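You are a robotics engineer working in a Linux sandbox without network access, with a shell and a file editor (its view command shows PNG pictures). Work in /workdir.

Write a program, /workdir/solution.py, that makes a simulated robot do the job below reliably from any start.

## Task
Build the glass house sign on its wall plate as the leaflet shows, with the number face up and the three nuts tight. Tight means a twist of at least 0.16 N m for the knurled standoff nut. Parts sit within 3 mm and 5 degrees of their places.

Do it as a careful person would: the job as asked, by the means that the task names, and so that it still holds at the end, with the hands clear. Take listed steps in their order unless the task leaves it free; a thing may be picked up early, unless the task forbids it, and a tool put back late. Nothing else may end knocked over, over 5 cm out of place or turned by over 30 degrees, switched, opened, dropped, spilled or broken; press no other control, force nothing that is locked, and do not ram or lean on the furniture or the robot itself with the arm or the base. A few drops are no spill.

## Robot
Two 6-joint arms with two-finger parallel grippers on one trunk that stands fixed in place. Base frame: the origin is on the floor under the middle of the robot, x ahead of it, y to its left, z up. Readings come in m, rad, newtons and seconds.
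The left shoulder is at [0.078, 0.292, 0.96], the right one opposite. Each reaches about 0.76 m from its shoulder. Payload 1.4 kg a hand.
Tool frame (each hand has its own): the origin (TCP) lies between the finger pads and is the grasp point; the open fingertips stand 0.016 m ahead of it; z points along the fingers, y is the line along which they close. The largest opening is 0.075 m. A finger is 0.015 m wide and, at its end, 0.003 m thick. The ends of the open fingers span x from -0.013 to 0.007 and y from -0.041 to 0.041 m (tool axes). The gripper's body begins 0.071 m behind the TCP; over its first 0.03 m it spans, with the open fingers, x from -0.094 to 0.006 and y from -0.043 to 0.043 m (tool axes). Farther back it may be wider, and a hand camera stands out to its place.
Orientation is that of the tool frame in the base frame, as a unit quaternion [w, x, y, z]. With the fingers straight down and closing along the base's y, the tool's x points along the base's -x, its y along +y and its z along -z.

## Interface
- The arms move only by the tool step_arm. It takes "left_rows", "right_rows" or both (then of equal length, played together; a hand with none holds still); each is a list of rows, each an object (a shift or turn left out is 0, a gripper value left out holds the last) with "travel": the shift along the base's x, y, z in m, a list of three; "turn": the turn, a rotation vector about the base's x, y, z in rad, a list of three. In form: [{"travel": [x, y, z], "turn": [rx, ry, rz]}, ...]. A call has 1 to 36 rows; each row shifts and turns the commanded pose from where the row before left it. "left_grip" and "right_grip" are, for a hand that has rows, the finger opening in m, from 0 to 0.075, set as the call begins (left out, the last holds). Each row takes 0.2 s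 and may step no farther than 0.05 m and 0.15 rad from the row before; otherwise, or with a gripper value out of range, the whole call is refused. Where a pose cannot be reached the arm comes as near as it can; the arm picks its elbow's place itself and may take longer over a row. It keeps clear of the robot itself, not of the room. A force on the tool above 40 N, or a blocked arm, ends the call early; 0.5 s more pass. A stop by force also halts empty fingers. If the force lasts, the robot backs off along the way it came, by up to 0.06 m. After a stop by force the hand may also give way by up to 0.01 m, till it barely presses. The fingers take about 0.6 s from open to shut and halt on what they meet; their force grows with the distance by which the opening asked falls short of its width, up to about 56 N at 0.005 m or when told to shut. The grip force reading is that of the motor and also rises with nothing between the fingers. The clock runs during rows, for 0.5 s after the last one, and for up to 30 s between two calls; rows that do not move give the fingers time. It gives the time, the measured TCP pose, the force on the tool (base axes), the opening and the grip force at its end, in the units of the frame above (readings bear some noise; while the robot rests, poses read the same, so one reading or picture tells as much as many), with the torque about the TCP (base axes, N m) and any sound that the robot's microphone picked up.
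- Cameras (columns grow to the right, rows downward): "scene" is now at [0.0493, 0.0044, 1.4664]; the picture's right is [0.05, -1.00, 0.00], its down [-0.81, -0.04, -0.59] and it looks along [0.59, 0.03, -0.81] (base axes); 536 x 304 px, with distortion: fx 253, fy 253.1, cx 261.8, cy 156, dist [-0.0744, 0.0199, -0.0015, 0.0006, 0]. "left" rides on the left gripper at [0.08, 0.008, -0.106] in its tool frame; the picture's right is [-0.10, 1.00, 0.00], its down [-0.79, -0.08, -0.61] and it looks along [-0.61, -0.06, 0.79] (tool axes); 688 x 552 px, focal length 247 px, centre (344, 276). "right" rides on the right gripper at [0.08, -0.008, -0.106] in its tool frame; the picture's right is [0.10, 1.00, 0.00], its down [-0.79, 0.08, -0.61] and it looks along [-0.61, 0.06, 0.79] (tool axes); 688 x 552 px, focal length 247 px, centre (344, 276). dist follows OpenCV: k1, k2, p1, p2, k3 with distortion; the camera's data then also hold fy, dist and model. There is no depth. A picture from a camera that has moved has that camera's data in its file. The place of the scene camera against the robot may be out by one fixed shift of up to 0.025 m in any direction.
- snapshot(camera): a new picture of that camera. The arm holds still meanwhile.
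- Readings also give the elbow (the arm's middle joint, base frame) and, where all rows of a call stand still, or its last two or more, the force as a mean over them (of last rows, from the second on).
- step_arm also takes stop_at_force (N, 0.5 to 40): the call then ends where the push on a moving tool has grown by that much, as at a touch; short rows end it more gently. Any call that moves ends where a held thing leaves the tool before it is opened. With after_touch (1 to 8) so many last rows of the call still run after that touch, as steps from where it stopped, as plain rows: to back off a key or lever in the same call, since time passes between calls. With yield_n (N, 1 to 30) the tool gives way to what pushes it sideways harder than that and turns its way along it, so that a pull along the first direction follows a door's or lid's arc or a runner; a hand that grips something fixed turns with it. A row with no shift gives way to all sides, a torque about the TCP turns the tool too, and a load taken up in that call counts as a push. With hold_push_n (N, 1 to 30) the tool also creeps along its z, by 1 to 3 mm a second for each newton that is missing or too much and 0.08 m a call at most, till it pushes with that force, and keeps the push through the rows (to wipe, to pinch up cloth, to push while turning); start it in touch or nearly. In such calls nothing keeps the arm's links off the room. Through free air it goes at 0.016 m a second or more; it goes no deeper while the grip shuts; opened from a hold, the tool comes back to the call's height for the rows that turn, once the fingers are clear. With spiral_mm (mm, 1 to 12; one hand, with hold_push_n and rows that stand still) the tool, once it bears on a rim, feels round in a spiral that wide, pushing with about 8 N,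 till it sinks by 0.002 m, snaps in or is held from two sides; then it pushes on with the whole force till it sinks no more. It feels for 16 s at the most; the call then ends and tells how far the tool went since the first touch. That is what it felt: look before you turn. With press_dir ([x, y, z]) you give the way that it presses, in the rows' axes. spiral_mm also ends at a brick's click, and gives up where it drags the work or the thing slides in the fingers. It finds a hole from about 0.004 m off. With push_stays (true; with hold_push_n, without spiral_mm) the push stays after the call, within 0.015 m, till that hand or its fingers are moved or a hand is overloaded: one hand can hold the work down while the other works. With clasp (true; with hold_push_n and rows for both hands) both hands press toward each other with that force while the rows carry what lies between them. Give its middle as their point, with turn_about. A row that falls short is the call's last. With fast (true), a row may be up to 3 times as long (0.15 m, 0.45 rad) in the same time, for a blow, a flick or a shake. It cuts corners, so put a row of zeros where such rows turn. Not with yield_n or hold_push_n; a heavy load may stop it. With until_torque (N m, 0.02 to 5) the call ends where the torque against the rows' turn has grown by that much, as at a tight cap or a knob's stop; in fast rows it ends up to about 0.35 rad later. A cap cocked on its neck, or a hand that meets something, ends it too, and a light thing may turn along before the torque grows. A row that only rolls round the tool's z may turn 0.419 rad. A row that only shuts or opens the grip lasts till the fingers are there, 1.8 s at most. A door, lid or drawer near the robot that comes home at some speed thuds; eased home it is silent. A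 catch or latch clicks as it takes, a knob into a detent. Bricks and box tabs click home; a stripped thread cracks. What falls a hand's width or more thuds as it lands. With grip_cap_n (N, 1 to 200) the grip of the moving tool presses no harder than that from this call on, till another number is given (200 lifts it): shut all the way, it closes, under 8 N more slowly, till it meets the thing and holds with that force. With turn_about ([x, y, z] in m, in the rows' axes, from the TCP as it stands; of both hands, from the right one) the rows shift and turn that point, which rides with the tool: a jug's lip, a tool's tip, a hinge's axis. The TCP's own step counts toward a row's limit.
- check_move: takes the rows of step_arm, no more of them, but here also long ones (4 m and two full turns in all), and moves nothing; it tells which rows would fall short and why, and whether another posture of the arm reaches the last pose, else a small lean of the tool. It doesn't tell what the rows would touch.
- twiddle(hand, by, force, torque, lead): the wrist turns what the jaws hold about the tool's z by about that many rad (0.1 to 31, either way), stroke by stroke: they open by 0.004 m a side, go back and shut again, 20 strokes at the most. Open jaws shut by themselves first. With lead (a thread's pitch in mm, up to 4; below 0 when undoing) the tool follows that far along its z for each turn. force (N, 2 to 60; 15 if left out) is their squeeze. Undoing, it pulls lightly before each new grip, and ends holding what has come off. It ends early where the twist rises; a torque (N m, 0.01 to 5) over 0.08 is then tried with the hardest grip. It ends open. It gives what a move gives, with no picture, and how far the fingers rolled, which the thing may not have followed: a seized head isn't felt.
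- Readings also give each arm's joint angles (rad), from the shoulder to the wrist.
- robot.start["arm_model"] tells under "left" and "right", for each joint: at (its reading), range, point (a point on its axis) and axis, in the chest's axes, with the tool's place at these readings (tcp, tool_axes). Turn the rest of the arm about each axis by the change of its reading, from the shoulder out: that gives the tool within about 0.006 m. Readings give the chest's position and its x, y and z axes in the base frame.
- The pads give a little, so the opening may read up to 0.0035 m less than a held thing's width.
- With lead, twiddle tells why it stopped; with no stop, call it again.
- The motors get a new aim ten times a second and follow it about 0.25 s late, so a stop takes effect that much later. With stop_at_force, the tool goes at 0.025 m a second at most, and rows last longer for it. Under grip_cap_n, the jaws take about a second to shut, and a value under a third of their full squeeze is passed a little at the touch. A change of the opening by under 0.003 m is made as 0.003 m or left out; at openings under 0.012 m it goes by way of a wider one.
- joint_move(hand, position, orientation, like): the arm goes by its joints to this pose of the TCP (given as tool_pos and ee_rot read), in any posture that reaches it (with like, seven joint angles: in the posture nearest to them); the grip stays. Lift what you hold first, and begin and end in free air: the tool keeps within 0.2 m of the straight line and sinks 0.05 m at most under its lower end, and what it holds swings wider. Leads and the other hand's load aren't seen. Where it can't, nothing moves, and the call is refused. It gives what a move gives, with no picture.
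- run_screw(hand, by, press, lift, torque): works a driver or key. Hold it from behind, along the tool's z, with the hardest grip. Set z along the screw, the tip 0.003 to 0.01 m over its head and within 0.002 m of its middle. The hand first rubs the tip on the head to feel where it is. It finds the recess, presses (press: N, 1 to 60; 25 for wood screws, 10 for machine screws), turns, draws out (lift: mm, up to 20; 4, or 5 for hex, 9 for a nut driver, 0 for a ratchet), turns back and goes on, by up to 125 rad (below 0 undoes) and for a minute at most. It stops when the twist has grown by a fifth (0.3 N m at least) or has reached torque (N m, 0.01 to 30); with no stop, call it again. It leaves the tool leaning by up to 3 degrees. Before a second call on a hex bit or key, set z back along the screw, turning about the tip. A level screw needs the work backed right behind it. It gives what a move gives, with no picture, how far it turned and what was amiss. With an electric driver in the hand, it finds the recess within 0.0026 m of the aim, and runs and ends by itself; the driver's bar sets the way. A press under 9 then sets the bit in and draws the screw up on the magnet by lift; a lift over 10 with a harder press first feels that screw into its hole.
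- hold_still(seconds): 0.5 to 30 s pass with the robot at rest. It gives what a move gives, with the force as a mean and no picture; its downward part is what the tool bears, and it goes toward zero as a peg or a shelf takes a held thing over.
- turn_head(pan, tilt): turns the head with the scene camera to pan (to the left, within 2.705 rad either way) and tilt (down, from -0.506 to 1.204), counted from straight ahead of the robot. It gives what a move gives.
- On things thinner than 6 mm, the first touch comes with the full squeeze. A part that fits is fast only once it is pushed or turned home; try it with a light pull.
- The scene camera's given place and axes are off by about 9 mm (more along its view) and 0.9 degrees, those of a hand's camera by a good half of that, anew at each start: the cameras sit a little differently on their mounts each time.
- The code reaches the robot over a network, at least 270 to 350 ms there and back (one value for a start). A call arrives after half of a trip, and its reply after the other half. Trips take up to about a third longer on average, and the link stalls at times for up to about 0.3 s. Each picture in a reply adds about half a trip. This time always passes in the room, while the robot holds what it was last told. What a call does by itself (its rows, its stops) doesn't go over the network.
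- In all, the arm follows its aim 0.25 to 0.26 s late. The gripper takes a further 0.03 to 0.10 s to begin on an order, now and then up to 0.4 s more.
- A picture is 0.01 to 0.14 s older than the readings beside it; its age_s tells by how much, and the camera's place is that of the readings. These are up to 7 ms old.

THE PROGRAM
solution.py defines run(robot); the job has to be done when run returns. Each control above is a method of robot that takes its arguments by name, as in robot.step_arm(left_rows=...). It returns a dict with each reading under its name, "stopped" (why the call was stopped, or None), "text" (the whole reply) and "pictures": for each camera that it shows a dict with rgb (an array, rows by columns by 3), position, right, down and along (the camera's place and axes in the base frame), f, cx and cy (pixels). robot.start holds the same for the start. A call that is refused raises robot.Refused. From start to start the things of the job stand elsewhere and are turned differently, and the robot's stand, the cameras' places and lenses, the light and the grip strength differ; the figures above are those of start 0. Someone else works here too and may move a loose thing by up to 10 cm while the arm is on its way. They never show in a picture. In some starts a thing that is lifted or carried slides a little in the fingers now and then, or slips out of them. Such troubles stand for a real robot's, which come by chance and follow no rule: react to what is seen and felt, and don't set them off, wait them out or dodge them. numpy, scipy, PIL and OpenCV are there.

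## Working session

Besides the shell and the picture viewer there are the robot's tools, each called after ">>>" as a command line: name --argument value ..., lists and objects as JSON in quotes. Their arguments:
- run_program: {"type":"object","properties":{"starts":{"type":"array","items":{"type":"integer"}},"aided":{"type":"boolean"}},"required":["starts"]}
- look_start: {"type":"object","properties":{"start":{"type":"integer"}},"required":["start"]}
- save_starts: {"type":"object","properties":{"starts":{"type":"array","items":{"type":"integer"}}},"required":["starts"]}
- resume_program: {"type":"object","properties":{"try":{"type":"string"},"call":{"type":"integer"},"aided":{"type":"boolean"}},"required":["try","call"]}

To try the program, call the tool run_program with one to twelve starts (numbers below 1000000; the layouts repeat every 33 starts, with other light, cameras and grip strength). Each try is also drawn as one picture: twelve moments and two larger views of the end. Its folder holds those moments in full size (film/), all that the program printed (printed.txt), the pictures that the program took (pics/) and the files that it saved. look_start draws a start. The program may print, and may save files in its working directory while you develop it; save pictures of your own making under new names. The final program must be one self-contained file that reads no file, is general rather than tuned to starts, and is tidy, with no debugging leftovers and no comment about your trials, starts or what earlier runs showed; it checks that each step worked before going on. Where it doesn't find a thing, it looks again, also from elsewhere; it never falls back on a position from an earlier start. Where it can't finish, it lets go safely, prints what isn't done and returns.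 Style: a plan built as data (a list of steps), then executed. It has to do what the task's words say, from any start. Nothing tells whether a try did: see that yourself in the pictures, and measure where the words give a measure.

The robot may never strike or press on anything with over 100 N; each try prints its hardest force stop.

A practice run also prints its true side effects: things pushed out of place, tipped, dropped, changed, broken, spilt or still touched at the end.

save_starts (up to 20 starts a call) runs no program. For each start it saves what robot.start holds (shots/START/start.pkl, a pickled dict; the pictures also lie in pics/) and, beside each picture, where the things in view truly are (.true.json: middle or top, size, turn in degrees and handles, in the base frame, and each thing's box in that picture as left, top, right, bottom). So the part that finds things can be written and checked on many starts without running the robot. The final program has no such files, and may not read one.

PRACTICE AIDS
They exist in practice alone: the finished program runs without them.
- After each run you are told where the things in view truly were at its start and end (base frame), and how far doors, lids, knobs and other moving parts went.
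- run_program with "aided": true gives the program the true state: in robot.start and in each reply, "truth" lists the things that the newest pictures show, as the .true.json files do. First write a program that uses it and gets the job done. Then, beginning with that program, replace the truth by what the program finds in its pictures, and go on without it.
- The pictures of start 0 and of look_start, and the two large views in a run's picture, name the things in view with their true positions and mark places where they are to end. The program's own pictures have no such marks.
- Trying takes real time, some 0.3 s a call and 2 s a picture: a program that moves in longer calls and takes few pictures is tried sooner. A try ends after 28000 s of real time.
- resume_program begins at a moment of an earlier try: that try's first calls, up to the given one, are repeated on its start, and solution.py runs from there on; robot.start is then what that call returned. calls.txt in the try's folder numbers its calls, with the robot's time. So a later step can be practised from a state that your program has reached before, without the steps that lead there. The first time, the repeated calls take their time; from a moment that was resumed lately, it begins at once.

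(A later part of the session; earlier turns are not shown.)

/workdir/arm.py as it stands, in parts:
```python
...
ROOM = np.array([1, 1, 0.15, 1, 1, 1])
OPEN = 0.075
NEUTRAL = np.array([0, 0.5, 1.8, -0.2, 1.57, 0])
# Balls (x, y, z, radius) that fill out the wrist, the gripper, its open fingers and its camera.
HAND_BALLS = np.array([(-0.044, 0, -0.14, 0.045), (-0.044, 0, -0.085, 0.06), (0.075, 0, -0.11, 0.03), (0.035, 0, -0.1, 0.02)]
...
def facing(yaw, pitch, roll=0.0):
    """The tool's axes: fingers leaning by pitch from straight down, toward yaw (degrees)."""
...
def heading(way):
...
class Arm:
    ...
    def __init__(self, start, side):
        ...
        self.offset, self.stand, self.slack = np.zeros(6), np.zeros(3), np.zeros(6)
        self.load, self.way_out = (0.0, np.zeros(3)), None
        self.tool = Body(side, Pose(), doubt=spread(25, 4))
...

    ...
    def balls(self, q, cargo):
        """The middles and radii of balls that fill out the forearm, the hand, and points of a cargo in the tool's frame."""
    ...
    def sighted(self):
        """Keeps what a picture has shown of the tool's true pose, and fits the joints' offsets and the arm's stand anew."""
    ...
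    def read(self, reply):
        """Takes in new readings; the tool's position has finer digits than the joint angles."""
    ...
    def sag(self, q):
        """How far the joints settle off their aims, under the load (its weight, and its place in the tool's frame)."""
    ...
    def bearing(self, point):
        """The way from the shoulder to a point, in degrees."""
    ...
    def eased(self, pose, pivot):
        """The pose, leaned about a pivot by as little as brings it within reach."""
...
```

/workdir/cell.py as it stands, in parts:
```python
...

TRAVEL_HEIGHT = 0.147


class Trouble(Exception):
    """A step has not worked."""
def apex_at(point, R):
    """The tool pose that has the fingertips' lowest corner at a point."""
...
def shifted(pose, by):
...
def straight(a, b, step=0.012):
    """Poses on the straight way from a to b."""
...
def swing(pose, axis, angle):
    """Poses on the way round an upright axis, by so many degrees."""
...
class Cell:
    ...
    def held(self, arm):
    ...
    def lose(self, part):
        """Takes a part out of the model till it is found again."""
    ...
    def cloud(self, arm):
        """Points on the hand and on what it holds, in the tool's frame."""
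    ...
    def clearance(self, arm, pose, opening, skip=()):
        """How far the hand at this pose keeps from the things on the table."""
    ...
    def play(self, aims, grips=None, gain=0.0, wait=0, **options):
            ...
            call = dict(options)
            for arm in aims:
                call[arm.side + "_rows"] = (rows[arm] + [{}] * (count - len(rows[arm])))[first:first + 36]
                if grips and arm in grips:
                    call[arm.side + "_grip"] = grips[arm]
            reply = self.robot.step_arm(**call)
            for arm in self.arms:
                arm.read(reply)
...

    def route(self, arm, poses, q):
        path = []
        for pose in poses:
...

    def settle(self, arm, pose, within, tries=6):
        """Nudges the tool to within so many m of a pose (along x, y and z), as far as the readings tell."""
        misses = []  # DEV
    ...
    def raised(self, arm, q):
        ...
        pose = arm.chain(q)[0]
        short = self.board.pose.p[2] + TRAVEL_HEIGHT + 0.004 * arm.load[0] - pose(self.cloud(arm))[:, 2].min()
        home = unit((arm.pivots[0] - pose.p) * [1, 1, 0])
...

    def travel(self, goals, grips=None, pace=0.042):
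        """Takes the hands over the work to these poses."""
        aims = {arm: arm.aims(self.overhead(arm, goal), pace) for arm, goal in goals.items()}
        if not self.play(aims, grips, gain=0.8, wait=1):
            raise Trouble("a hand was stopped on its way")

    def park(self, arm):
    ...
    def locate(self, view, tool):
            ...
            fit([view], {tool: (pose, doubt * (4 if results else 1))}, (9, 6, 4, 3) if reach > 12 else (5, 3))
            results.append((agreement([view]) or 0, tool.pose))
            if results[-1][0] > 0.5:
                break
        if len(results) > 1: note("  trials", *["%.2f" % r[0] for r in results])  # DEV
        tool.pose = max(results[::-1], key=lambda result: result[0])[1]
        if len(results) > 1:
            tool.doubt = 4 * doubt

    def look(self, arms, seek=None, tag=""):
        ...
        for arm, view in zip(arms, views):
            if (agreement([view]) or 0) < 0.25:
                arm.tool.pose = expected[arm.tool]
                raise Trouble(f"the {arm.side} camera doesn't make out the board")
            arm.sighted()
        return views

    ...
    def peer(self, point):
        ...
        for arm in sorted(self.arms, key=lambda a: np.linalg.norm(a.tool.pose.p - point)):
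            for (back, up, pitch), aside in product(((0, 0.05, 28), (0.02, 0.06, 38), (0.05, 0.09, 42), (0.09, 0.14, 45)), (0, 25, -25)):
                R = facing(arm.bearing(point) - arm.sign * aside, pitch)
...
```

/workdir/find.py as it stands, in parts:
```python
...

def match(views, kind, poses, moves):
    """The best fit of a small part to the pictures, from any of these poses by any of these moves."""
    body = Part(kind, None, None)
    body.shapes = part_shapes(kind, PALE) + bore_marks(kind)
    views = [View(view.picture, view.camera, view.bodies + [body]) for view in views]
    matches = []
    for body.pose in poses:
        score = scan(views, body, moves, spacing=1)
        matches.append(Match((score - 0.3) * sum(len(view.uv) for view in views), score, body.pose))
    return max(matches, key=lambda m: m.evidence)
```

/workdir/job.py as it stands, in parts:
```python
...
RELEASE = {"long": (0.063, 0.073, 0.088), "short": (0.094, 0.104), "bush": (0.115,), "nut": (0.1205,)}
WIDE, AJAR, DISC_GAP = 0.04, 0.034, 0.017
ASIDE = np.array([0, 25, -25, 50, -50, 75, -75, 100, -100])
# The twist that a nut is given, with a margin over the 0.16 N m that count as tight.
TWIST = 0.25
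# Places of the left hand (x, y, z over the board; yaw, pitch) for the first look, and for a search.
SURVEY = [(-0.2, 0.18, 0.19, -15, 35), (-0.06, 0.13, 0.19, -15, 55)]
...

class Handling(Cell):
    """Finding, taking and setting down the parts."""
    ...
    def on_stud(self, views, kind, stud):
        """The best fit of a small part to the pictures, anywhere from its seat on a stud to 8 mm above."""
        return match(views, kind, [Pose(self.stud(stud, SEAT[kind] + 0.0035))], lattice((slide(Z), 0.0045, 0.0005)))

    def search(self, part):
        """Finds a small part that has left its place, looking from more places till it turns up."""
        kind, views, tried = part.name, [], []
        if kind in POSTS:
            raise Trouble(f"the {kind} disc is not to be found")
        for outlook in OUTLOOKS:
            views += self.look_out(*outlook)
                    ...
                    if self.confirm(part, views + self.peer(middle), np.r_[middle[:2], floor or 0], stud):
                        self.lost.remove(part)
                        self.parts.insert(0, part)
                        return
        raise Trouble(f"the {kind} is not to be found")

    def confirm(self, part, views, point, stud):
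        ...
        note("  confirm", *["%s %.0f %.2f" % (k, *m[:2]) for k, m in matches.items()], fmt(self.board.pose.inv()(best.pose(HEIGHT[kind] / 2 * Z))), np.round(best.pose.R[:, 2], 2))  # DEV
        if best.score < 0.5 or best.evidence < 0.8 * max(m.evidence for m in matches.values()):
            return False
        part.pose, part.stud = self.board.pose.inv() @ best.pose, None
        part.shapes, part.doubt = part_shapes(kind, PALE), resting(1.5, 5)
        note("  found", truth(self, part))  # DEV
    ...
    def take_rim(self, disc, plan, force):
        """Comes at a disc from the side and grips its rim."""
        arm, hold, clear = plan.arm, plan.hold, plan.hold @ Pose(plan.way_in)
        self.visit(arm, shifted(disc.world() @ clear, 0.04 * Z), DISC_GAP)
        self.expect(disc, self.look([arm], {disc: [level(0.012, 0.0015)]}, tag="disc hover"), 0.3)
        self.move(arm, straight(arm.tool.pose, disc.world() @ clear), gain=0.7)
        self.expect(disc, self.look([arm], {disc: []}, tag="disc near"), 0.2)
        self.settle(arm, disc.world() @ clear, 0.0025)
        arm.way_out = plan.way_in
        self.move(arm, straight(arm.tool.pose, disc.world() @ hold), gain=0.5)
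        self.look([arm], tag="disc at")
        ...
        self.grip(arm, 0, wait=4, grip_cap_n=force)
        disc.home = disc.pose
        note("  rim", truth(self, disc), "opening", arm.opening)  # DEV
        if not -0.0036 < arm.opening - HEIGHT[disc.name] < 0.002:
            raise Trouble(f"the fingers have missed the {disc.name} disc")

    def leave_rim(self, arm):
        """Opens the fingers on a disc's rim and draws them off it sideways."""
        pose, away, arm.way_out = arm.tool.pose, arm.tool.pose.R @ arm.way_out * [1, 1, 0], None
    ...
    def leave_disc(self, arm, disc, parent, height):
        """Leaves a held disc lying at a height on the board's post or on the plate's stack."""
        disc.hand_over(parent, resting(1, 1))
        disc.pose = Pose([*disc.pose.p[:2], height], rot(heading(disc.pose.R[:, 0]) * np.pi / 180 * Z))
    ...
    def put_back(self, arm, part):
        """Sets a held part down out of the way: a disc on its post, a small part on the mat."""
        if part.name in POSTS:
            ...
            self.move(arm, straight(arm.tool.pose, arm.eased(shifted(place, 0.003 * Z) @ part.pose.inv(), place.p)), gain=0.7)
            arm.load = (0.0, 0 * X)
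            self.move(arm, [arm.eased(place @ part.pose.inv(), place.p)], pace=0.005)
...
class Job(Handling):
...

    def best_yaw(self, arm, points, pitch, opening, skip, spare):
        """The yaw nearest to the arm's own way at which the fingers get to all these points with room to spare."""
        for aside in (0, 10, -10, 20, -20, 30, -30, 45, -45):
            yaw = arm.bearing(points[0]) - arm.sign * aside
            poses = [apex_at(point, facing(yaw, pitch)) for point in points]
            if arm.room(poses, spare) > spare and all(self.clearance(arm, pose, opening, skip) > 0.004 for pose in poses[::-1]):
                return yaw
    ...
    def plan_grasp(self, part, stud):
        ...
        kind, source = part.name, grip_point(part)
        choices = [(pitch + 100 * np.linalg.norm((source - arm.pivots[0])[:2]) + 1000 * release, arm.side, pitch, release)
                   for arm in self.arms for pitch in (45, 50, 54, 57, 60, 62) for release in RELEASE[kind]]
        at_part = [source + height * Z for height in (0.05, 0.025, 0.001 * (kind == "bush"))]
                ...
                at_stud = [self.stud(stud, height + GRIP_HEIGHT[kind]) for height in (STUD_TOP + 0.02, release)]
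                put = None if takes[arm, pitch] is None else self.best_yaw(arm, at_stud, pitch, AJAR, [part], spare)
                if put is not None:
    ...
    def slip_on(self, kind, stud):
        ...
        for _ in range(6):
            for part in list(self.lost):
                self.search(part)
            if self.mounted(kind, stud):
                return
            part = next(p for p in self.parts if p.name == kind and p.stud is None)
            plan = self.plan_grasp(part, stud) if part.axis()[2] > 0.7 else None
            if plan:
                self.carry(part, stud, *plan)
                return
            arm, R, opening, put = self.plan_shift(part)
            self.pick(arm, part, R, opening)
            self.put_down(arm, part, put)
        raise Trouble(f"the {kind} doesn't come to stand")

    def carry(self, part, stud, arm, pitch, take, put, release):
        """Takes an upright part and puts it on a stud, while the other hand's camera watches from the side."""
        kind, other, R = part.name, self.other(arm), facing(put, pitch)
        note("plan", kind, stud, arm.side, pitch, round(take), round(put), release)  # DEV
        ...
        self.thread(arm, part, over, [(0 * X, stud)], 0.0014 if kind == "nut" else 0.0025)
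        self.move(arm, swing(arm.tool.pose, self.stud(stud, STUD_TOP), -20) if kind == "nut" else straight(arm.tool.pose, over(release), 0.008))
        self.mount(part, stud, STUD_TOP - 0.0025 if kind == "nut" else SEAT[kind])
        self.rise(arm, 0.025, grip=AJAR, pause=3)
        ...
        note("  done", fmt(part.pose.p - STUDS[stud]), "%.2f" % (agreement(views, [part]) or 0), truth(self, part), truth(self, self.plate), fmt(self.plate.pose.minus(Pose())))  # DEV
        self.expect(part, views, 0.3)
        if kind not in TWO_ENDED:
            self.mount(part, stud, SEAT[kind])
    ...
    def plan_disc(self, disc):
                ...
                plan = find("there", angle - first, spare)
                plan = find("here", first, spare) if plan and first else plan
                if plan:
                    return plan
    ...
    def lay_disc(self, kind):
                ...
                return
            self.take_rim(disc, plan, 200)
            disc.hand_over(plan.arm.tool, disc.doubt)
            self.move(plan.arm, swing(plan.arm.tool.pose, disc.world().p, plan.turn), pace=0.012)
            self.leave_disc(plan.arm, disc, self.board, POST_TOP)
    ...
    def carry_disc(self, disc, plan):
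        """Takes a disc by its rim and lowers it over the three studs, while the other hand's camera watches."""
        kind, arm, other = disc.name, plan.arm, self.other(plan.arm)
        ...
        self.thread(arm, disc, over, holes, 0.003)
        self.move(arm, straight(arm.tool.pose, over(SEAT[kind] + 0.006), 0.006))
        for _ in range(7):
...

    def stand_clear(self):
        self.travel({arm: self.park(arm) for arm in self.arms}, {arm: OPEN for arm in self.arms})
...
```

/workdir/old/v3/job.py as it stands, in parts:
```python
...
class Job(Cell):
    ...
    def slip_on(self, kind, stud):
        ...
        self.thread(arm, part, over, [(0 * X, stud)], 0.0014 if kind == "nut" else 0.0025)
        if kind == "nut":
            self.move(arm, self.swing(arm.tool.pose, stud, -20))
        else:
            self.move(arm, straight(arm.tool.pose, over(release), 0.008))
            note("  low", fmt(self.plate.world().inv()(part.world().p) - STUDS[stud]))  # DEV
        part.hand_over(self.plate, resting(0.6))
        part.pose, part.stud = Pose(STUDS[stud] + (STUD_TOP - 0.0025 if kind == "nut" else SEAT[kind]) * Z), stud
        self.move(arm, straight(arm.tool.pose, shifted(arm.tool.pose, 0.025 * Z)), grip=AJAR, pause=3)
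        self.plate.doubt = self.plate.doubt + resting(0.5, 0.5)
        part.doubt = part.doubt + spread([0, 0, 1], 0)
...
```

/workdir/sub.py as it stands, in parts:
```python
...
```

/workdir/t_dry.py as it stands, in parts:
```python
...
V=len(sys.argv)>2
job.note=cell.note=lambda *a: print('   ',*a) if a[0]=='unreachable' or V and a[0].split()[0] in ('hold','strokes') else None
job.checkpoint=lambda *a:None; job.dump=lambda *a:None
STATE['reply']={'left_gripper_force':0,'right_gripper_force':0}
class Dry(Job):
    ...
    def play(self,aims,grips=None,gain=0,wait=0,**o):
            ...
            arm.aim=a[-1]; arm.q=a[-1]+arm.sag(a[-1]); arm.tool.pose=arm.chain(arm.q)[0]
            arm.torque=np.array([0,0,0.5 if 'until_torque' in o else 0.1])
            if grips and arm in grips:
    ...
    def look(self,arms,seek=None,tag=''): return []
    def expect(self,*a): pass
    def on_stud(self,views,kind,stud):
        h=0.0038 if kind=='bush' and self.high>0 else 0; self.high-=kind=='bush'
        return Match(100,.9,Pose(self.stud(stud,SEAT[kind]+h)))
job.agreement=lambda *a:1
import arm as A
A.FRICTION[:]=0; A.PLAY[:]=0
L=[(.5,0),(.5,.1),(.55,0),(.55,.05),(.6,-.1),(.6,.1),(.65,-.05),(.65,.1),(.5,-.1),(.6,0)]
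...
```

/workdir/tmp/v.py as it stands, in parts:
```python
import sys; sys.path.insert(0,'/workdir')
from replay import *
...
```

```bash
cd /workdir && export OMP_NUM_THREADS=1 && python - <<'E'
from sub import sub
sub('cell.py',
('''                for arm in aims:
                    arm.aim = arm.q.copy()
                    if self.held(arm) and "left the tool" in reply["text"]:
                        raise Trouble(f"the {self.held(arm)[0].name} has slipped out of the fingers")
                return False
''','''                self.come_to_rest(aims, "left the tool" in reply["text"])
                return False
'''),
('''    def route(self, arm, poses, q):
''','''    def come_to_rest(self, arms, slipped):
        """Waits for these arms after a stop, which has left their aims where they stood."""
        reply = self.robot.hold_still(seconds=0.5)
        for arm in arms:
            arm.load = NO_LOAD if slipped else arm.load
            arm.read(reply)
            arm.aim = arm.q - arm.sag(arm.q)
        for part in (part for arm in arms for part in self.held(arm) if slipped):
            self.lose(part)
            raise Trouble(f"the {part.name} has slipped out of the fingers")

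    def route(self, arm, poses, q):
'''),
('''    def settle(self, arm, pose, within, tries=6):
''','''    def unload(self, arm):
        """Lets what a hand carries sink onto its support."""
        aim, arm.load = arm.aim + arm.sag(arm.q), NO_LOAD
        self.play({arm: list(np.linspace(arm.aim, aim, 4)[1:])})

    def settle(self, arm, pose, within, tries=6):
'''),
('''    def travel(self, goals, grips=None, pace=0.042):
        """Takes the hands over the work to these poses."""
        aims = {arm: arm.aims(self.overhead(arm, goal), pace) for arm, goal in goals.items()}
        if not self.play(aims, grips, gain=0.8, wait=1):
            raise Trouble("a hand was stopped on its way")
''','''    def staggered(self, goals, pace):
        """Aims that take both hands to their goals, one waiting for the other if need be, and whether they keep well apart."""
        ways = [[arm.aim] + arm.aims(self.overhead(arm, goals[arm]), pace) for arm in self.arms]
        cargo = [np.concatenate([[0 * X]] + [part.pose(part.cloud()) for part in self.held(arm)])[::3] for arm in self.arms]
        left, right = ([arm.balls(q, points) for q in way] for arm, way, points in zip(self.arms, ways, cargo))
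        gaps = np.array([[(cdist(a, b) - r[:, None] - s).min() for b, s in right] for a, r in left])
        enough = min(0.06, gaps[0, 0], gaps[-1, -1]) - 0.005

        def least(waits):
            rows = [np.clip(np.arange(sum(gaps.shape)) - wait, 0, n - 1) for wait, n in zip(waits, gaps.shape)]
            return min(gaps[tuple(rows)].min(), enough)

        waits = max(((n * first, n * (1 - first)) for n in range(max(gaps.shape)) for first in (0, 1)), key=least)
        if any(waits) or least(waits) < enough: note("  stagger", waits, "%.0f %.0f %.0f" % (least((0, 0)) * 1e3, least(waits) * 1e3, enough * 1e3))  # DEV
        return {arm: way[:1] * wait + way[1:] for arm, way, wait in zip(self.arms, ways, waits)}, least(waits) >= enough

    def travel(self, goals, grips=None, pace=0.042):
        """Takes both hands over the work to these poses, by way of their parks where they would get in each other's way."""
        def go(aims, grips):
            if not self.play(aims, grips, gain=0.8, wait=1):
                raise Trouble("a hand was stopped on its way")

        aims, apart = self.staggered(goals, pace)
        if not apart:
            go(self.staggered({arm: arm.tool.pose if self.held(arm) else self.park(arm) for arm in self.arms}, pace)[0], None)
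            aims = self.staggered(goals, pace)[0]
        go(aims, grips)
'''),
('''            results.append((agreement([view]) or 0, tool.pose))
            if results[-1][0] > 0.5:
                break
        if len(results) > 1: note("  trials", *["%.2f" % r[0] for r in results])  # DEV
        tool.pose = max(results[::-1], key=lambda result: result[0])[1]
        if len(results) > 1:
            tool.doubt = 4 * doubt
''','''            results.append(((agreement([view]) or 0) - 0.12 * bool(results), tool.pose))
            if results[-1][0] > (0.5 if reach > 12 else 0.36):
                break
        if len(results) > 1: note("  trials", *["%.2f" % r[0] for r in results])  # DEV
        tool.pose = max(results, key=lambda result: result[0])[1]
        if tool.pose is not results[0][1]:
            tool.doubt = 4 * doubt
'''),
('''            if (agreement([view]) or 0) < 0.25:
                arm.tool.pose = expected[arm.tool]
                raise Trouble(f"the {arm.side} camera doesn't make out the board")
            arm.sighted()
''','''            share = agreement([view]) or 0
            if share < 0.25:
                arm.tool.pose = expected[arm.tool]
                raise Trouble(f"the {arm.side} camera doesn't make out the board")
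            if share > 0.33:
                arm.sighted()
'''),
('''product(((0, 0.05, 28), (0.02, 0.06, 38), (0.05, 0.09, 42), (0.09, 0.14, 45)), (0, 25, -25)):''','''product(PEERS, (0, 25, -25)):'''),
('''TRAVEL_HEIGHT = 0.147
''','''TRAVEL_HEIGHT = 0.147
# How far before and above a point the fingertips stand for a close look at it, and the hand's pitch; the best first.
PEERS = [(0, 0.05, 28), (0.02, 0.06, 38), (0.05, 0.09, 42), (0.09, 0.09, 40), (0.09, 0.14, 45), (0.14, 0.11, 40), (0.19, 0.13, 40)]
'''))
sub('arm.py',("self.load, self.way_out = (0.0, np.zeros(3)), None","self.load, self.way_out = NO_LOAD, None"),("OPEN = 0.075\n","OPEN = 0.075\nNO_LOAD = (0.0, np.zeros(3))\n"))
sub('find.py',('''def match(views, kind, poses, moves):
    """The best fit of a small part to the pictures, from any of these poses by any of these moves."""
    body = Part(kind, None, None)
    body.shapes = part_shapes(kind, PALE) + bore_marks(kind)
''','''def match(views, kind, poses, moves, on_stud=False):
    """The best fit of a small part to the pictures, from any of these poses by any of these moves.

    On a stud it may stand before the white leaflet, so any edge counts there, though for less."""
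    body = Part(kind, None, None)
    body.shapes = part_shapes(kind, ANY) if on_stud else part_shapes(kind, PALE) + bore_marks(kind)
'''),("score = scan(views, body, moves, spacing=1)\n","score = scan(views, body, moves, spacing=1) - 0.15 * on_stud\n"))
s=open('job.py').read()
s=s.replace('arm.load = (0.0, 0 * X)','arm.load = NO_LOAD')
open('job.py','w').write(s)
sub('job.py',
('''TWIST = 0.25
''','''TWIST = 0.21
# How far the fingertips go behind and beyond a nut's axis as the pads roll it, and how far aside they aim.
ROLL_BACK, ROLL_AHEAD, ROLL_ASIDE = -0.004, 0.011, 0.012
# How far over its seat a part may rest on its stud.
LEEWAY = {"long": 0.001, "short": 0.001, "bush": 0.0045, "nut": 0.0075}
'''),
('''from its seat on a stud to 8 mm above."""
        return match(views, kind, [Pose(self.stud(stud, SEAT[kind] + 0.0035))], lattice((slide(Z), 0.0045, 0.0005)))
''','''on a stud where it may rest."""
        half = LEEWAY[kind] / 2
        return match(views, kind, [Pose(self.stud(stud, SEAT[kind] + half))], lattice((slide(Z), half + 0.0005, 0.0005)), True)

    def gather(self):
        """Finds all that has been lost, the discs first."""
        for part in sorted(self.lost, key=lambda part: part.name in SMALL):
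            (self.search if part.name in SMALL else self.search_disc)(part)
            self.lost.remove(part)
            self.parts.insert(0, part)

    def search_disc(self, disc):
        """Finds a disc that lies flat on its post, on the studs' tips or on the barrels."""
        kind, views = disc.name, []
        for outlook in SURVEY + OUTLOOKS[:2]:
            views += [View(view.picture, view.camera, view.bodies + [disc]) for view in self.look_out(*outlook)]
            guesses = []
            for place, span in ((rest_place(kind), 0.04), (self.plate.pose(STUD_TOP * Z), 0.02), (self.plate.pose(SEAT[kind] * Z), 0.004)):
                disc.pose = Pose(place)
                scan(views, disc, level(span, 0.002))
                scan(views, disc, lattice((turn(Z), 1.0, 0.02)))
                fit(views, {disc: (disc.pose, resting(3, 3))}, (4, 3, 2))
                guesses.append((agreement(views, [disc]) or 0, span, disc.pose))
            share, span, disc.pose = max(guesses, key=lambda guess: guess[0])
            note("  disc guess", *["%.2f %s" % (g[0], fmt(g[2].minus(Pose()))) for g in guesses], truth(self, disc))  # DEV
            if share > 0.5:
                disc.hand_over(self.plate if span < 0.01 else self.board, resting(1.5, 1.5))
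                return
        raise Trouble(f"the {kind} disc is not to be found")
'''),
('''        kind, views, tried = part.name, [], []
        if kind in POSTS:
            raise Trouble(f"the {kind} disc is not to be found")
''','''        kind, views, tried = part.name, [], []
'''),
('''                        self.lost.remove(part)
                        self.parts.insert(0, part)
                        return
''','''                        return
'''),
('''        if best.score < 0.5 or best.evidence < 0.8 * max(m.evidence for m in matches.values()):
''','''        far = np.linalg.norm((best.pose.p - part.middle())[:2])
        if best.score < 0.5 + 0.3 * far or best.evidence < 0.8 * max(m.evidence for m in matches.values()):
'''),
("part.shapes, part.doubt = part_shapes(kind, PALE), resting(1.5, 5)","part.shapes, part.doubt = part_shapes(kind, PALE if part.pose.p[2] < SEAT[\"short\"] else ANY), resting(1.5, 5)"),
('''        arm, hold, clear = plan.arm, plan.hold, plan.hold @ Pose(plan.way_in)
        self.visit(arm, shifted(disc.world() @ clear, 0.04 * Z), DISC_GAP)
        self.expect(disc, self.look([arm], {disc: [level(0.012, 0.0015)]}, tag="disc hover"), 0.3)
        self.move(arm, straight(arm.tool.pose, disc.world() @ clear), gain=0.7)
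        self.expect(disc, self.look([arm], {disc: []}, tag="disc near"), 0.2)
        self.settle(arm, disc.world() @ clear, 0.0025)
        arm.way_out = plan.way_in
''','''        arm, clear = plan.arm, plan.hold @ Pose(plan.way_in)
        self.visit(arm, shifted(disc.world() @ clear, 0.04 * Z), DISC_GAP)
        self.expect(disc, self.look([arm], {disc: [level(0.012, 0.0015)]}, tag="disc hover"), 0.15)
        self.move(arm, straight(arm.tool.pose, disc.world() @ clear), gain=0.7)
        self.look([arm], {disc: []}, tag="disc near")
        disc.home = self.board.pose.inv() @ disc.world()
        self.pinch_rim(arm, disc, plan.hold, plan.way_in, force)

    def pinch_rim(self, arm, disc, hold, way, force):
        """Slides the fingers over a disc's rim, from so far beside their hold, and shuts them."""
        self.settle(arm, disc.world() @ hold @ Pose(way), 0.0025)
        arm.way_out = way
'''),
('''        disc.home = disc.pose
        note("  rim", truth(self, disc), "opening", arm.opening)  # DEV
        if not -0.0036 < arm.opening - HEIGHT[disc.name] < 0.002:
            raise Trouble(f"the fingers have missed the {disc.name} disc")
''','''        note("  rim", truth(self, disc), "opening", arm.opening)  # DEV
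        if not -0.0036 < arm.opening - HEIGHT[disc.name] < 0.002:
            self.lose(disc)
            raise Trouble(f"the fingers have missed the {disc.name} disc")
        disc.hand_over(arm.tool, spread([1, 0.7, 1], [1.5, 0.7, 1.5]))
'''),
('''        """Leaves a held disc lying at a height on the board's post or on the plate's stack."""
''','''        """Leaves a held disc lying at a height over the board or the plate."""
        self.unload(arm)
'''),
('''            arm.load = NO_LOAD
            self.move(arm, [arm.eased(place @ part.pose.inv(), place.p)], pace=0.005)
            self.leave_disc(arm, part, self.board, POST_TOP)
''','''            self.leave_disc(arm, part, self.board, part.home.p[2])
'''),
('''a disc on its post, a small''','''a disc where it came from, a small'''),
('''    def best_yaw(self, arm, points, pitch, opening, skip, spare):
        """The yaw nearest to the arm's own way at which the fingers get to all these points with room to spare."""
''','''    def best_yaw(self, arm, points, pitch, opening, skip, spare, twist=0):
        """The yaw nearest to the arm's own way at which the fingers get to all these points, and twist at the last, with room to spare."""
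'''),
('''            poses = [apex_at(point, facing(yaw, pitch)) for point in points]
            if arm.room(poses, spare) > spare and all''','''            poses = [apex_at(point, facing(yaw, pitch)) for point in points] + [apex_at(points[-1], facing(yaw + twist, pitch))] * bool(twist)
            if arm.room(poses, spare) > spare and all'''),
('''        choices = [(pitch + 100 * np.linalg.norm((source - arm.pivots[0])[:2]) + 1000 * release, arm.side, pitch, release)
''','''        between = (source + 2 * self.stud(stud, 0)) / 3
        choices = [(pitch + 100 * np.linalg.norm((between - arm.pivots[0])[:2]) + 1000 * release, arm.side, pitch, release)
'''),
('''self.best_yaw(arm, at_stud, pitch, AJAR, [part], spare)''','''self.best_yaw(arm, at_stud, pitch, AJAR, [part], spare, FIRST_TURN * (kind == "nut"))'''),
('''WIDE, AJAR, DISC_GAP = 0.04, 0.034, 0.017
''','''WIDE, AJAR, DISC_GAP = 0.04, 0.034, 0.017
# The turn (degrees) that starts a nut on its thread before it is let go.
FIRST_TURN = -20
'''),
('''            for part in list(self.lost):
                self.search(part)
            if self.mounted''','''            self.gather()
            if self.mounted'''),
('''        self.move(arm, swing(arm.tool.pose, self.stud(stud, STUD_TOP), -20) if kind == "nut" else straight(arm.tool.pose, over(release), 0.008))
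''','''        if kind == "nut":
            self.move(arm, swing(arm.tool.pose, self.stud(stud, STUD_TOP), FIRST_TURN))
        else:
            self.move(arm, straight(arm.tool.pose, over(release), 0.008))
        if kind == "bush":
            was = truth(self, self.disc("clear"))  # DEV
            self.nudge(arm, slide(-0.011 * Z), gain=0)
            note("  pressed", fmt(self.plate.world().inv()(part.world().p) - STUDS[stud]), truth(self, part), was, truth(self, self.disc("clear")), arm.force)  # DEV
'''),
('''        self.expect(part, views, 0.3)
        if kind not in''','''        self.expect(part, views, 0.45 if kind == "nut" else 0.3)
        if kind not in'''),
('''                plan = find("here", first, spare) if plan and first else plan
''','''                if plan and first:
                    plan = find("here", first, spare) or find("here", 15 * np.sign(first), spare)
'''),
('''        for part in list(self.lost):
            self.search(part)
        disc = self.disc(kind)
        if disc.parent is self.plate:
            return
        plan = self.plan_disc(disc)
        for _ in range(3):
            if plan.turn is None:
                self.carry_disc(disc, plan)
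                return
            self.take_rim(disc, plan, 200)
            disc.hand_over(plan.arm.tool, disc.doubt)
            self.move(plan.arm, swing(plan.arm.tool.pose, disc.world().p, plan.turn), pace=0.012)
            self.leave_disc(plan.arm, disc, self.board, POST_TOP)
            self.peer(disc.world().p)
            plan = self.plan_disc(disc)
''','''        self.gather()
        disc = self.disc(kind)
        for _ in range(7):
            if disc.parent is self.plate:
                return
            plan = self.plan_disc(disc)
            self.take_rim(disc, plan, 200)
            if plan.turn is None:
                self.carry_disc(disc, plan)
            else:
                self.move(plan.arm, swing(plan.arm.tool.pose, disc.world().p, plan.turn), pace=0.012)
                self.leave_disc(plan.arm, disc, self.board, disc.home.p[2])
                self.peer(disc.world().p)
'''),
('''"""Takes a disc by its rim and lowers it over the three studs''','''"""Lifts a disc that is held by its rim and lowers it over the three studs'''),
('''        self.take_rim(disc, plan, 200)
        disc.hand_over(arm.tool, spread([1, 0.7, 1], [1.5, 0.7, 1.5]))
        arm.load''','''        arm.load'''),
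)
s=open('job.py').read()
a=s.index('        self.move(arm, straight(arm.tool.pose, over(SEAT[kind] + 0.006), 0.006))'); b=s.index('    def stand_clear')
s=s[:a]+'''        # The bushes only go into holes that are well centred on the studs.
        for allowed in (0.0007, 0.0009, 0.0012, 0.005) if kind == "clear" else (0.0018, 0.005):
            self.move(arm, straight(arm.tool.pose, over(SEAT[kind] + 0.004), 0.006))
            self.centre(arm, disc, over, holes, 0.0005 if kind == "clear" else 0.001)
            arm.way_out = plan.way_out
            self.leave_disc(arm, disc, self.plate, SEAT[kind])
            views = self.look([arm, other], {disc: [lattice((slide(X), 0.004, 0.001), (slide(Y), 0.004, 0.001), (turn(Z), 0.06, 0.02))]}, tag="disc done")
            self.report("done", disc, holes)  # DEV
            self.expect(disc, views, 0.35)
            if self.misses(disc, holes)[0] < allowed:
                return
            self.pinch_rim(arm, disc, plan.hold, plan.way_out, 200)
            arm.load = (WEIGHT[kind], disc.pose.p)
        raise Trouble(f"the {kind} disc doesn't come to lie on the barrels")

    def centre(self, arm, disc, over, holes, within):
        """Brings a held disc to hover just over the barrels, with its holes within so many m of the studs."""
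        seat = SEAT[disc.name]
        for _ in range(9):
            self.watch(arm, disc, tag="disc low")
            self.report("low", disc, holes)  # DEV
            off, heights = self.misses(disc, holes)
            if off < within and heights.min() < seat + 0.0017:
                break
            height = np.clip(heights.mean(), seat + 0.0008, max(heights.mean() - 0.003, seat + 0.0013))
            self.nudge(arm, over(height).minus(arm.tool.pose) * np.repeat([0.8, 0.5], 3))

    def gauge(self, kind):
        """How far the highest of the three mounted parts of a kind stands over its seat, seen from both sides."""
        parts = [self.mounted(kind, stud) for stud in range(3)]
        for part in parts:
            self.mount(part, part.stud, SEAT[kind] + 0.0018 * (kind == "bush"))
            part.doubt = spread([0.5, 0.5, 2], 0.02)
        views = self.peer(self.plate.world()(SEAT["nut"] * Z))
        for part in parts:
            best = self.on_stud([View(view.picture, view.camera, [b for b in view.bodies if b is not part]) for view in views], kind, part.stud)
            self.mount(part, part.stud, self.plate.world().inv()(best.pose.p)[2])
            note("  gauge", kind, part.stud, "%.1f %.0f %.2f" % (part.pose.p[2] * 1e3, *best[:2]), truth(self, part))  # DEV
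            if best.score < 0.25:
                self.lose(part)
                raise Trouble(f"a {kind} is missing from its stud")
        return max(part.pose.p[2] for part in parts) - SEAT[kind]

    def seat_bushes(self):
        """Where a bush rests on the glass beside its hole, jiggles the clear disc till the bush drops in."""
        self.lay_disc("clear")
        for stud in range(3):
            self.slip_on("bush", stud)
        disc = self.disc("clear")
        for reach in (0.002, 0.003, 0.004, None):
            if self.gauge("bush") < FOOT["bush"] / 2:
                for stud in range(3):
                    self.mount(self.mounted("bush", stud), stud, SEAT["bush"])
                return
            if reach:
                plan = self.plan_disc(disc)
                self.take_rim(disc, plan, 8)
                middle, grasp = disc.world(), disc.pose.inv()
                disc.hand_over(self.plate, resting(1, 1))
                moves = [slide(X), slide(Y), turn(15 * Z), slide(unit(X + Y)), slide(unit(X - Y))]
                self.move(plan.arm, [middle.moved(way * reach * move) @ grasp for move in moves for way in (1, -1, 0)], pace=0.002)
                self.leave_rim(plan.arm)
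                self.plate.doubt = self.plate.doubt + resting(0.7, 0.7)
        raise Trouble("a bush doesn't go into the glass")

    def plan_strokes(self, nut):
        """Chooses the hand, its lean and the widest range of yaws in which it can turn a nut."""
        choices = []
        low, high = (self.stud(nut.stud, height) for height in (SEAT["nut"], STUD_TOP + 0.02))
        skip = [self.plate] + [part for part in self.parts if part.stud == nut.stud]
        for arm, pitch, spare in product(self.arms, (45, 50, 55, 60, 65), (0.11, 0.07, 0.04)):
            yaws = []
            for way in (1, -1):
                for yaw in arm.bearing(low) + way * np.arange(0, 31, 5):
                    poses = [apex_at(point, facing(yaw, pitch)) for point in (high, low)]
                    if arm.room(poses, spare) < spare or self.clearance(arm, poses[1], AJAR, skip) < 0.004:
                        break
                    yaws.append(yaw)
            if len(yaws) > 5:
                room = arm.room(rolling(low, np.mean([max(yaws), min(yaws)]), pitch)[:4], -1)
                choices.append((np.ptp(yaws) / 2 - pitch / 2 + 300 * spare + 500 * min(room, 0.06), arm.side, pitch, max(yaws), min(yaws), spare, room))
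        if not choices:
            raise Trouble("no hand can turn the nut")
        _, side, pitch, first, last = max(choices)[:5]
        note("strokes", side, pitch, round(first), round(last), np.round(max(choices)[5:], 2))  # DEV
        return self.arms[side == "right"], pitch, first, last

    def screw_on(self, stud):
        """Puts a nut on a stud, starts it with light strokes, spins it down and pulls it tight with a firm grip."""
        self.slip_on("nut", stud)
        nut = self.mounted("nut", stud)
        arm, pitch, first, last = self.plan_strokes(nut)
        middle = (first + last) / 2

        def at(yaw):
            return apex_at(self.stud(stud, SEAT["nut"] + 0.0005), facing(yaw, pitch))

        def round_to(end, grip, **options):
            start = heading(arm.tool.pose.R[:, 2])
            self.move(arm, [at(yaw) for yaw in np.linspace(start, end, int(abs(end - start) / 7.5) + 2)[1:]], grip, pace=0.045, **options)

        def stroke(force):
            """Turns the nut with this grip till the stroke ends or the pads slip, and gives the twist read at the end."""
            round_to(first, AJAR, pause=3, gain=0.5)
            self.settle(arm, at(first), 0.003)
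            was = nut_yaw(self, nut)  # DEV
            round_to(last, 0, pause=5, wait=3, grip_cap_n=force)
            if arm.opening < 2 * RADIUS["nut"] - 0.0036:
                self.lose(nut)
                raise Trouble("the nut has come off its stud")
            twist = (arm.torque + np.cross(arm.tool.pose.p - self.stud(stud, 0), arm.force))[2]
            note("stroke", force, "nut %.0f" % ((nut_yaw(self, nut) - was - 10) % -360 + 10), "twist %.2f" % twist, arm.torque, arm.force, STATE["reply"][arm.side + "_gripper_force"], truth(self, nut), truth(self, self.plate))  # DEV
            return twist

        def spin(loops):
            round_to(middle, AJAR, pause=3, gain=0.5)
            self.look([arm], tag="spin")
            self.settle(arm, at(middle), 0.0015)
            loop = rolling(self.stud(stud, SEAT["nut"]), middle, pitch)
            for _ in range(loops // 2):
                was = nut_yaw(self, nut)  # DEV
                self.move(arm, loop * 2, 2 * RADIUS["nut"] + 0.003, pace=0.008)
                note("  spun %.0f" % ((nut_yaw(self, nut) - was - 20) % -360 + 20), STATE["reply"]["time"], arm.opening, fmt(arm.tool.pose.minus(loop[-1])), truth(self, nut), truth(self, self.plate))  # DEV
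            self.move(arm, [at(middle)], AJAR, pause=2)
            nut.pose.p[2], nut.doubt = SEAT["nut"], spread([0.5, 0.5, 3], 0.02)

        self.visit(arm, shifted(at(middle), 0.03 * Z), AJAR)
        self.look([arm], {nut: []}, tag="nut")
        self.move(arm, straight(arm.tool.pose, at(middle)), gain=0.7)
        # While the nut runs free, the reading shows the joints' friction alone.
        idle = np.mean([stroke(8) for _ in range(2)])
        for turn_count in range(STATE.get("rounds", 30)):
            spin(4 if turn_count else 14)
            if all(stroke(40 if turn_count < 4 else 200) > idle + TWIST for _ in range(2)):
                self.grip(arm, AJAR, wait=4)
                self.rise(arm, 0.03)
                self.mount(nut, stud, SEAT["nut"])
                self.plate.doubt = self.plate.doubt + resting(0.7, 1.5)
                return
        raise Trouble("the nut doesn't come tight")

    def inspect(self):
        """Checks that the nuts are all the way down."""
        for stud in range(3):
            self.gather()
            if not self.mounted("nut", stud):
                self.screw_on(stud)
        if self.gauge("nut") > 0.0025:
            raise Trouble("a nut stands high on its stud")

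'''+s[b:]
s=s.replace('''class Handling(Cell):''','''def rolling(point, yaw, pitch):
    """A loop of tool poses in which the pads spin a nut at this point: the left on the way out, the right on the way back."""
    aside = STATE.get("aside", ROLL_ASIDE)  # DEV
    corners = [(ROLL_BACK, -aside), (ROLL_AHEAD, -aside), (ROLL_AHEAD, aside), (ROLL_BACK, aside)]
    return [apex_at(point + rot(np.radians(yaw) * Z) @ [x, y, 0], facing(yaw, pitch)) for x, y in corners]


class Handling(Cell):''')
open('job.py','w').write(s)
E
python - <<'E'
import os; os.chdir('/workdir')
from sub import sub
sub('t_dry.py',("arm.torque=np.array([0,0,0.5 if 'until_torque' in o else 0.1])","arm.torque=np.array([0,0,0.5 if o.get('grip_cap_n',0)>30 else 0.1]); arm.force=np.zeros(3)"),
("in ('hold','strokes')","in ('hold','strokes','stagger')"),
("    def expect(self,*a): pass\n","    def expect(self,*a): pass\n    def kept(self,v): return [View(None,None,[])]\n    def peer(self,p):\n        v=Job.peer(self,p)\n        if len(v)<2: print('   one peer',np.round(p,2))\n        return v\n"),
("STATE['reply']={","STATE['reply']={'time':0,"))
E
(python t_dry.py 0 v > tmp/d0.txt 2>&1 & python t_dry.py 1 v > tmp/d1.txt 2>&1; wait); cut -c1-100 tmp/d0.txt tmp/d1.txt
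```

```text
       hold there -15 right 10 0 -90 0.08 0.08
       hold here 15 right 35 -40 90 0.08 0.08
      stagger (0, 2) -34 22 26
      stagger (0, 7) 22 55 55
       hold there -15 right 10 0 -90 0.08 0.08
      stagger (0, 14) 26 55 55
      stagger (7, 0) -54 7 7
      stagger (6, 0) -75 -24 55
      stagger (0, 1) 19 32 32
       hold there 0 right 60 50 90 0.08 0.08
      stagger (5, 0) -18 20 20
      stagger (1, 0) 19 32 32
       hold there 0 left 5 0 90 0.08 0.08
    strokes right 45 61 1 [0.11 0.19]
    strokes right 45 70 10 [0.11 0.23]
    strokes right 45 62 2 [0.11 0.27]
(0.5, 0) True sim 670 cpu 42
       hold there 0 left -65 -60 90 0.08 0.08
      stagger (0, 2) 16 32 32
       hold there 0 right 60 50 90 0.08 0.08
      stagger (5, 0) -18 18 18
      stagger (2, 0) 16 32 32
       hold there 0 left 0 0 90 0.08 0.08
    strokes right 50 59 -1 [0.11 0.17]
    strokes right 45 66 6 [0.11 0.19]
    strokes right 45 59 -1 [0.11 0.24]
(0.55, 0) True sim 626 cpu 30
      stagger (0, 4) -26 26 26
      stagger (2, 0) -40 32 32
       hold there 0 left -50 20 -90 0.07 0.08
      stagger (0, 5) -4 13 13
      stagger (0, 3) -7 55 55
      stagger (0, 1) 26 30 30
      stagger (0, 1) 16 30 30
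       hold there 0 right 50 30 90 0.08 0.08
       hold there 0 left -35 0 -90 0.08 0.08
    strokes right 50 49 -11 [0.11 0.16]
    strokes right 45 55 -5 [0.11 0.2 ]
    strokes right 45 47 -13 [0.11 0.23]
(0.6, -0.1) True sim 635 cpu 19
       hold there 0 left -35 0 -90 0.08 0.08
      stagger (0, 3) 7 55 55
      stagger (0, 1) 24 25 25
      stagger (0, 1) 11 30 30
       hold there 0 right 35 0 90 0.08 0.07
       hold there 0 left -30 0 -90 0.08 0.08
    strokes right 60 41 16 [0.11 0.12]
    strokes right 55 57 -3 [0.11 0.17]
    strokes right 45 50 -10 [0.11 0.16]
(0.65, -0.05) True sim 629 cpu 13
      stagger (1, 0) 25 32 32
      stagger (0, 1) -6 26 26
      stagger (3, 0) -57 32 32
       hold there -15 right -10 0 -90 0.08 0.07
       hold here 15 right 5 0 -90 0.08 0.08
       hold there -15 right -10 0 -90 0.08 0.07
      stagger (2, 0) -6 10 10
      stagger (0, 1) 54 55 55
      stagger (0, 1) 27 30 30
      stagger (0, 2) -1 30 30
       hold there 15 right 45 50 90 0.08 0.08
       hold here -15 right 50 70 90 0.08 0.07
       hold there 15 right 45 50 90 0.08 0.08
      stagger (2, 0) 13 25 25
       hold there 0 left -15 0 90 0.08 0.08
    strokes right 45 52 -8 [0.11 0.24]
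    strokes right 45 60 0 [0.11 0.28]
    strokes right 45 51 -9 [0.11 0.3 ]
(0.5, -0.1) True sim 668 cpu 68
       hold there -30 right 45 -50 90 0.08 0.06
       hold here 15 left -55 -70 -90 0.05 0.08
       hold there -30 right 45 -50 90 0.08 0.06
       hold here 15 left -55 -70 -90 0.05 0.08
       hold there -30 right 45 -50 90 0.08 0.06
      stagger (0, 16) 1 55 55
      stagger (6, 0) -47 -17 7
      stagger (6, 0) -47 -17 7
      stagger (4, 0) -33 0 55
      stagger (0, 2) 38 55 55
       hold there 0 right 65 30 90 0.08 0.08
      stagger (9, 0) -18 13 13
      stagger (1, 0) 27 32 32
      stagger (1, 0) 4 32 32
       hold there 0 right 15 0 -90 0.08 0.08
      stagger (0, 1) 26 32 32
    strokes left 45 8 -52 [0.11 0.24]
      stagger (0, 1) 16 32 32
    strokes right 45 77 17 [0.11 0.16]
    strokes right 45 71 11 [0.11 0.22]
(0.5, 0.1) True sim 697 cpu 111
       hold there -15 left -60 -40 90 0.08 0.08
       hold here 15 left -55 -40 -90 0.08 0.08
       hold there -15 left -60 -40 90 0.08 0.08
       hold there 0 right 65 30 90 0.08 0.08
      stagger (6, 0) -17 16 16
      stagger (1, 0) 26 32 32
       hold there 0 right 10 0 -90 0.08 0.08
      stagger (0, 2) -8 32 32
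    strokes left 45 5 -55 [0.11 0.17]
    strokes right 45 70 10 [0.11 0.15]
    strokes right 45 63 3 [0.11 0.21]
(0.55, 0.05) True sim 657 cpu 48
       hold there 0 left -55 30 -90 0.08 0.08
       hold there 0 right 55 -10 90 0.08 0.08
      stagger (6, 0) -18 -2 -2
      stagger (2, 0) 22 55 55
      stagger (1, 0) 26 32 32
      stagger (1, 0) 16 32 32
       hold there 0 right 35 0 -90 0.08 0.08
    strokes left 50 11 -49 [0.11 0.16]
    strokes left 45 13 -47 [0.11 0.23]
    strokes left 45 5 -55 [0.11 0.2 ]
(0.6, 0.1) True sim 633 cpu 18
       hold there 0 left -35 0 -90 0.08 0.08
      stagger (7, 0) 32 34 34
       hold there 0 right 40 0 90 0.08 0.08
      stagger (4, 0) -19 -11 -11
      stagger (3, 0) 6 55 55
      stagger (0, 14) 31 33 33
      stagger (1, 0) 26 28 28
      stagger (1, 0) 12 32 32
       hold there 0 right 35 0 -90 0.08 0.08
      stagger (0, 16) 32 34 34
    strokes left 55 -2 -32 [0.11 0.12]
      stagger (1, 0) 37 41 44
      stagger (0, 1) 10 32 32
    strokes left 45 15 -45 [0.11 0.18]
    strokes left 45 7 -53 [0.11 0.14]
(0.65, 0.1) True sim 628 cpu 12
       hold there 0 left -50 20 -90 0.08 0.08
      stagger (0, 2) 3 18 18
      stagger (0, 1) 26 30 30
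       hold there 0 right 55 -10 90 0.08 0.08
      stagger (3, 0) -19 8 8
      stagger (1, 0) 26 30 30
       hold there 0 right 5 0 -90 0.08 0.08
    strokes right 55 52 2 [0.11 0.14]
    strokes left 45 4 -56 [0.11 0.19]
    strokes right 45 56 -4 [0.11 0.19]
(0.6, 0) True sim 624 cpu 19
```

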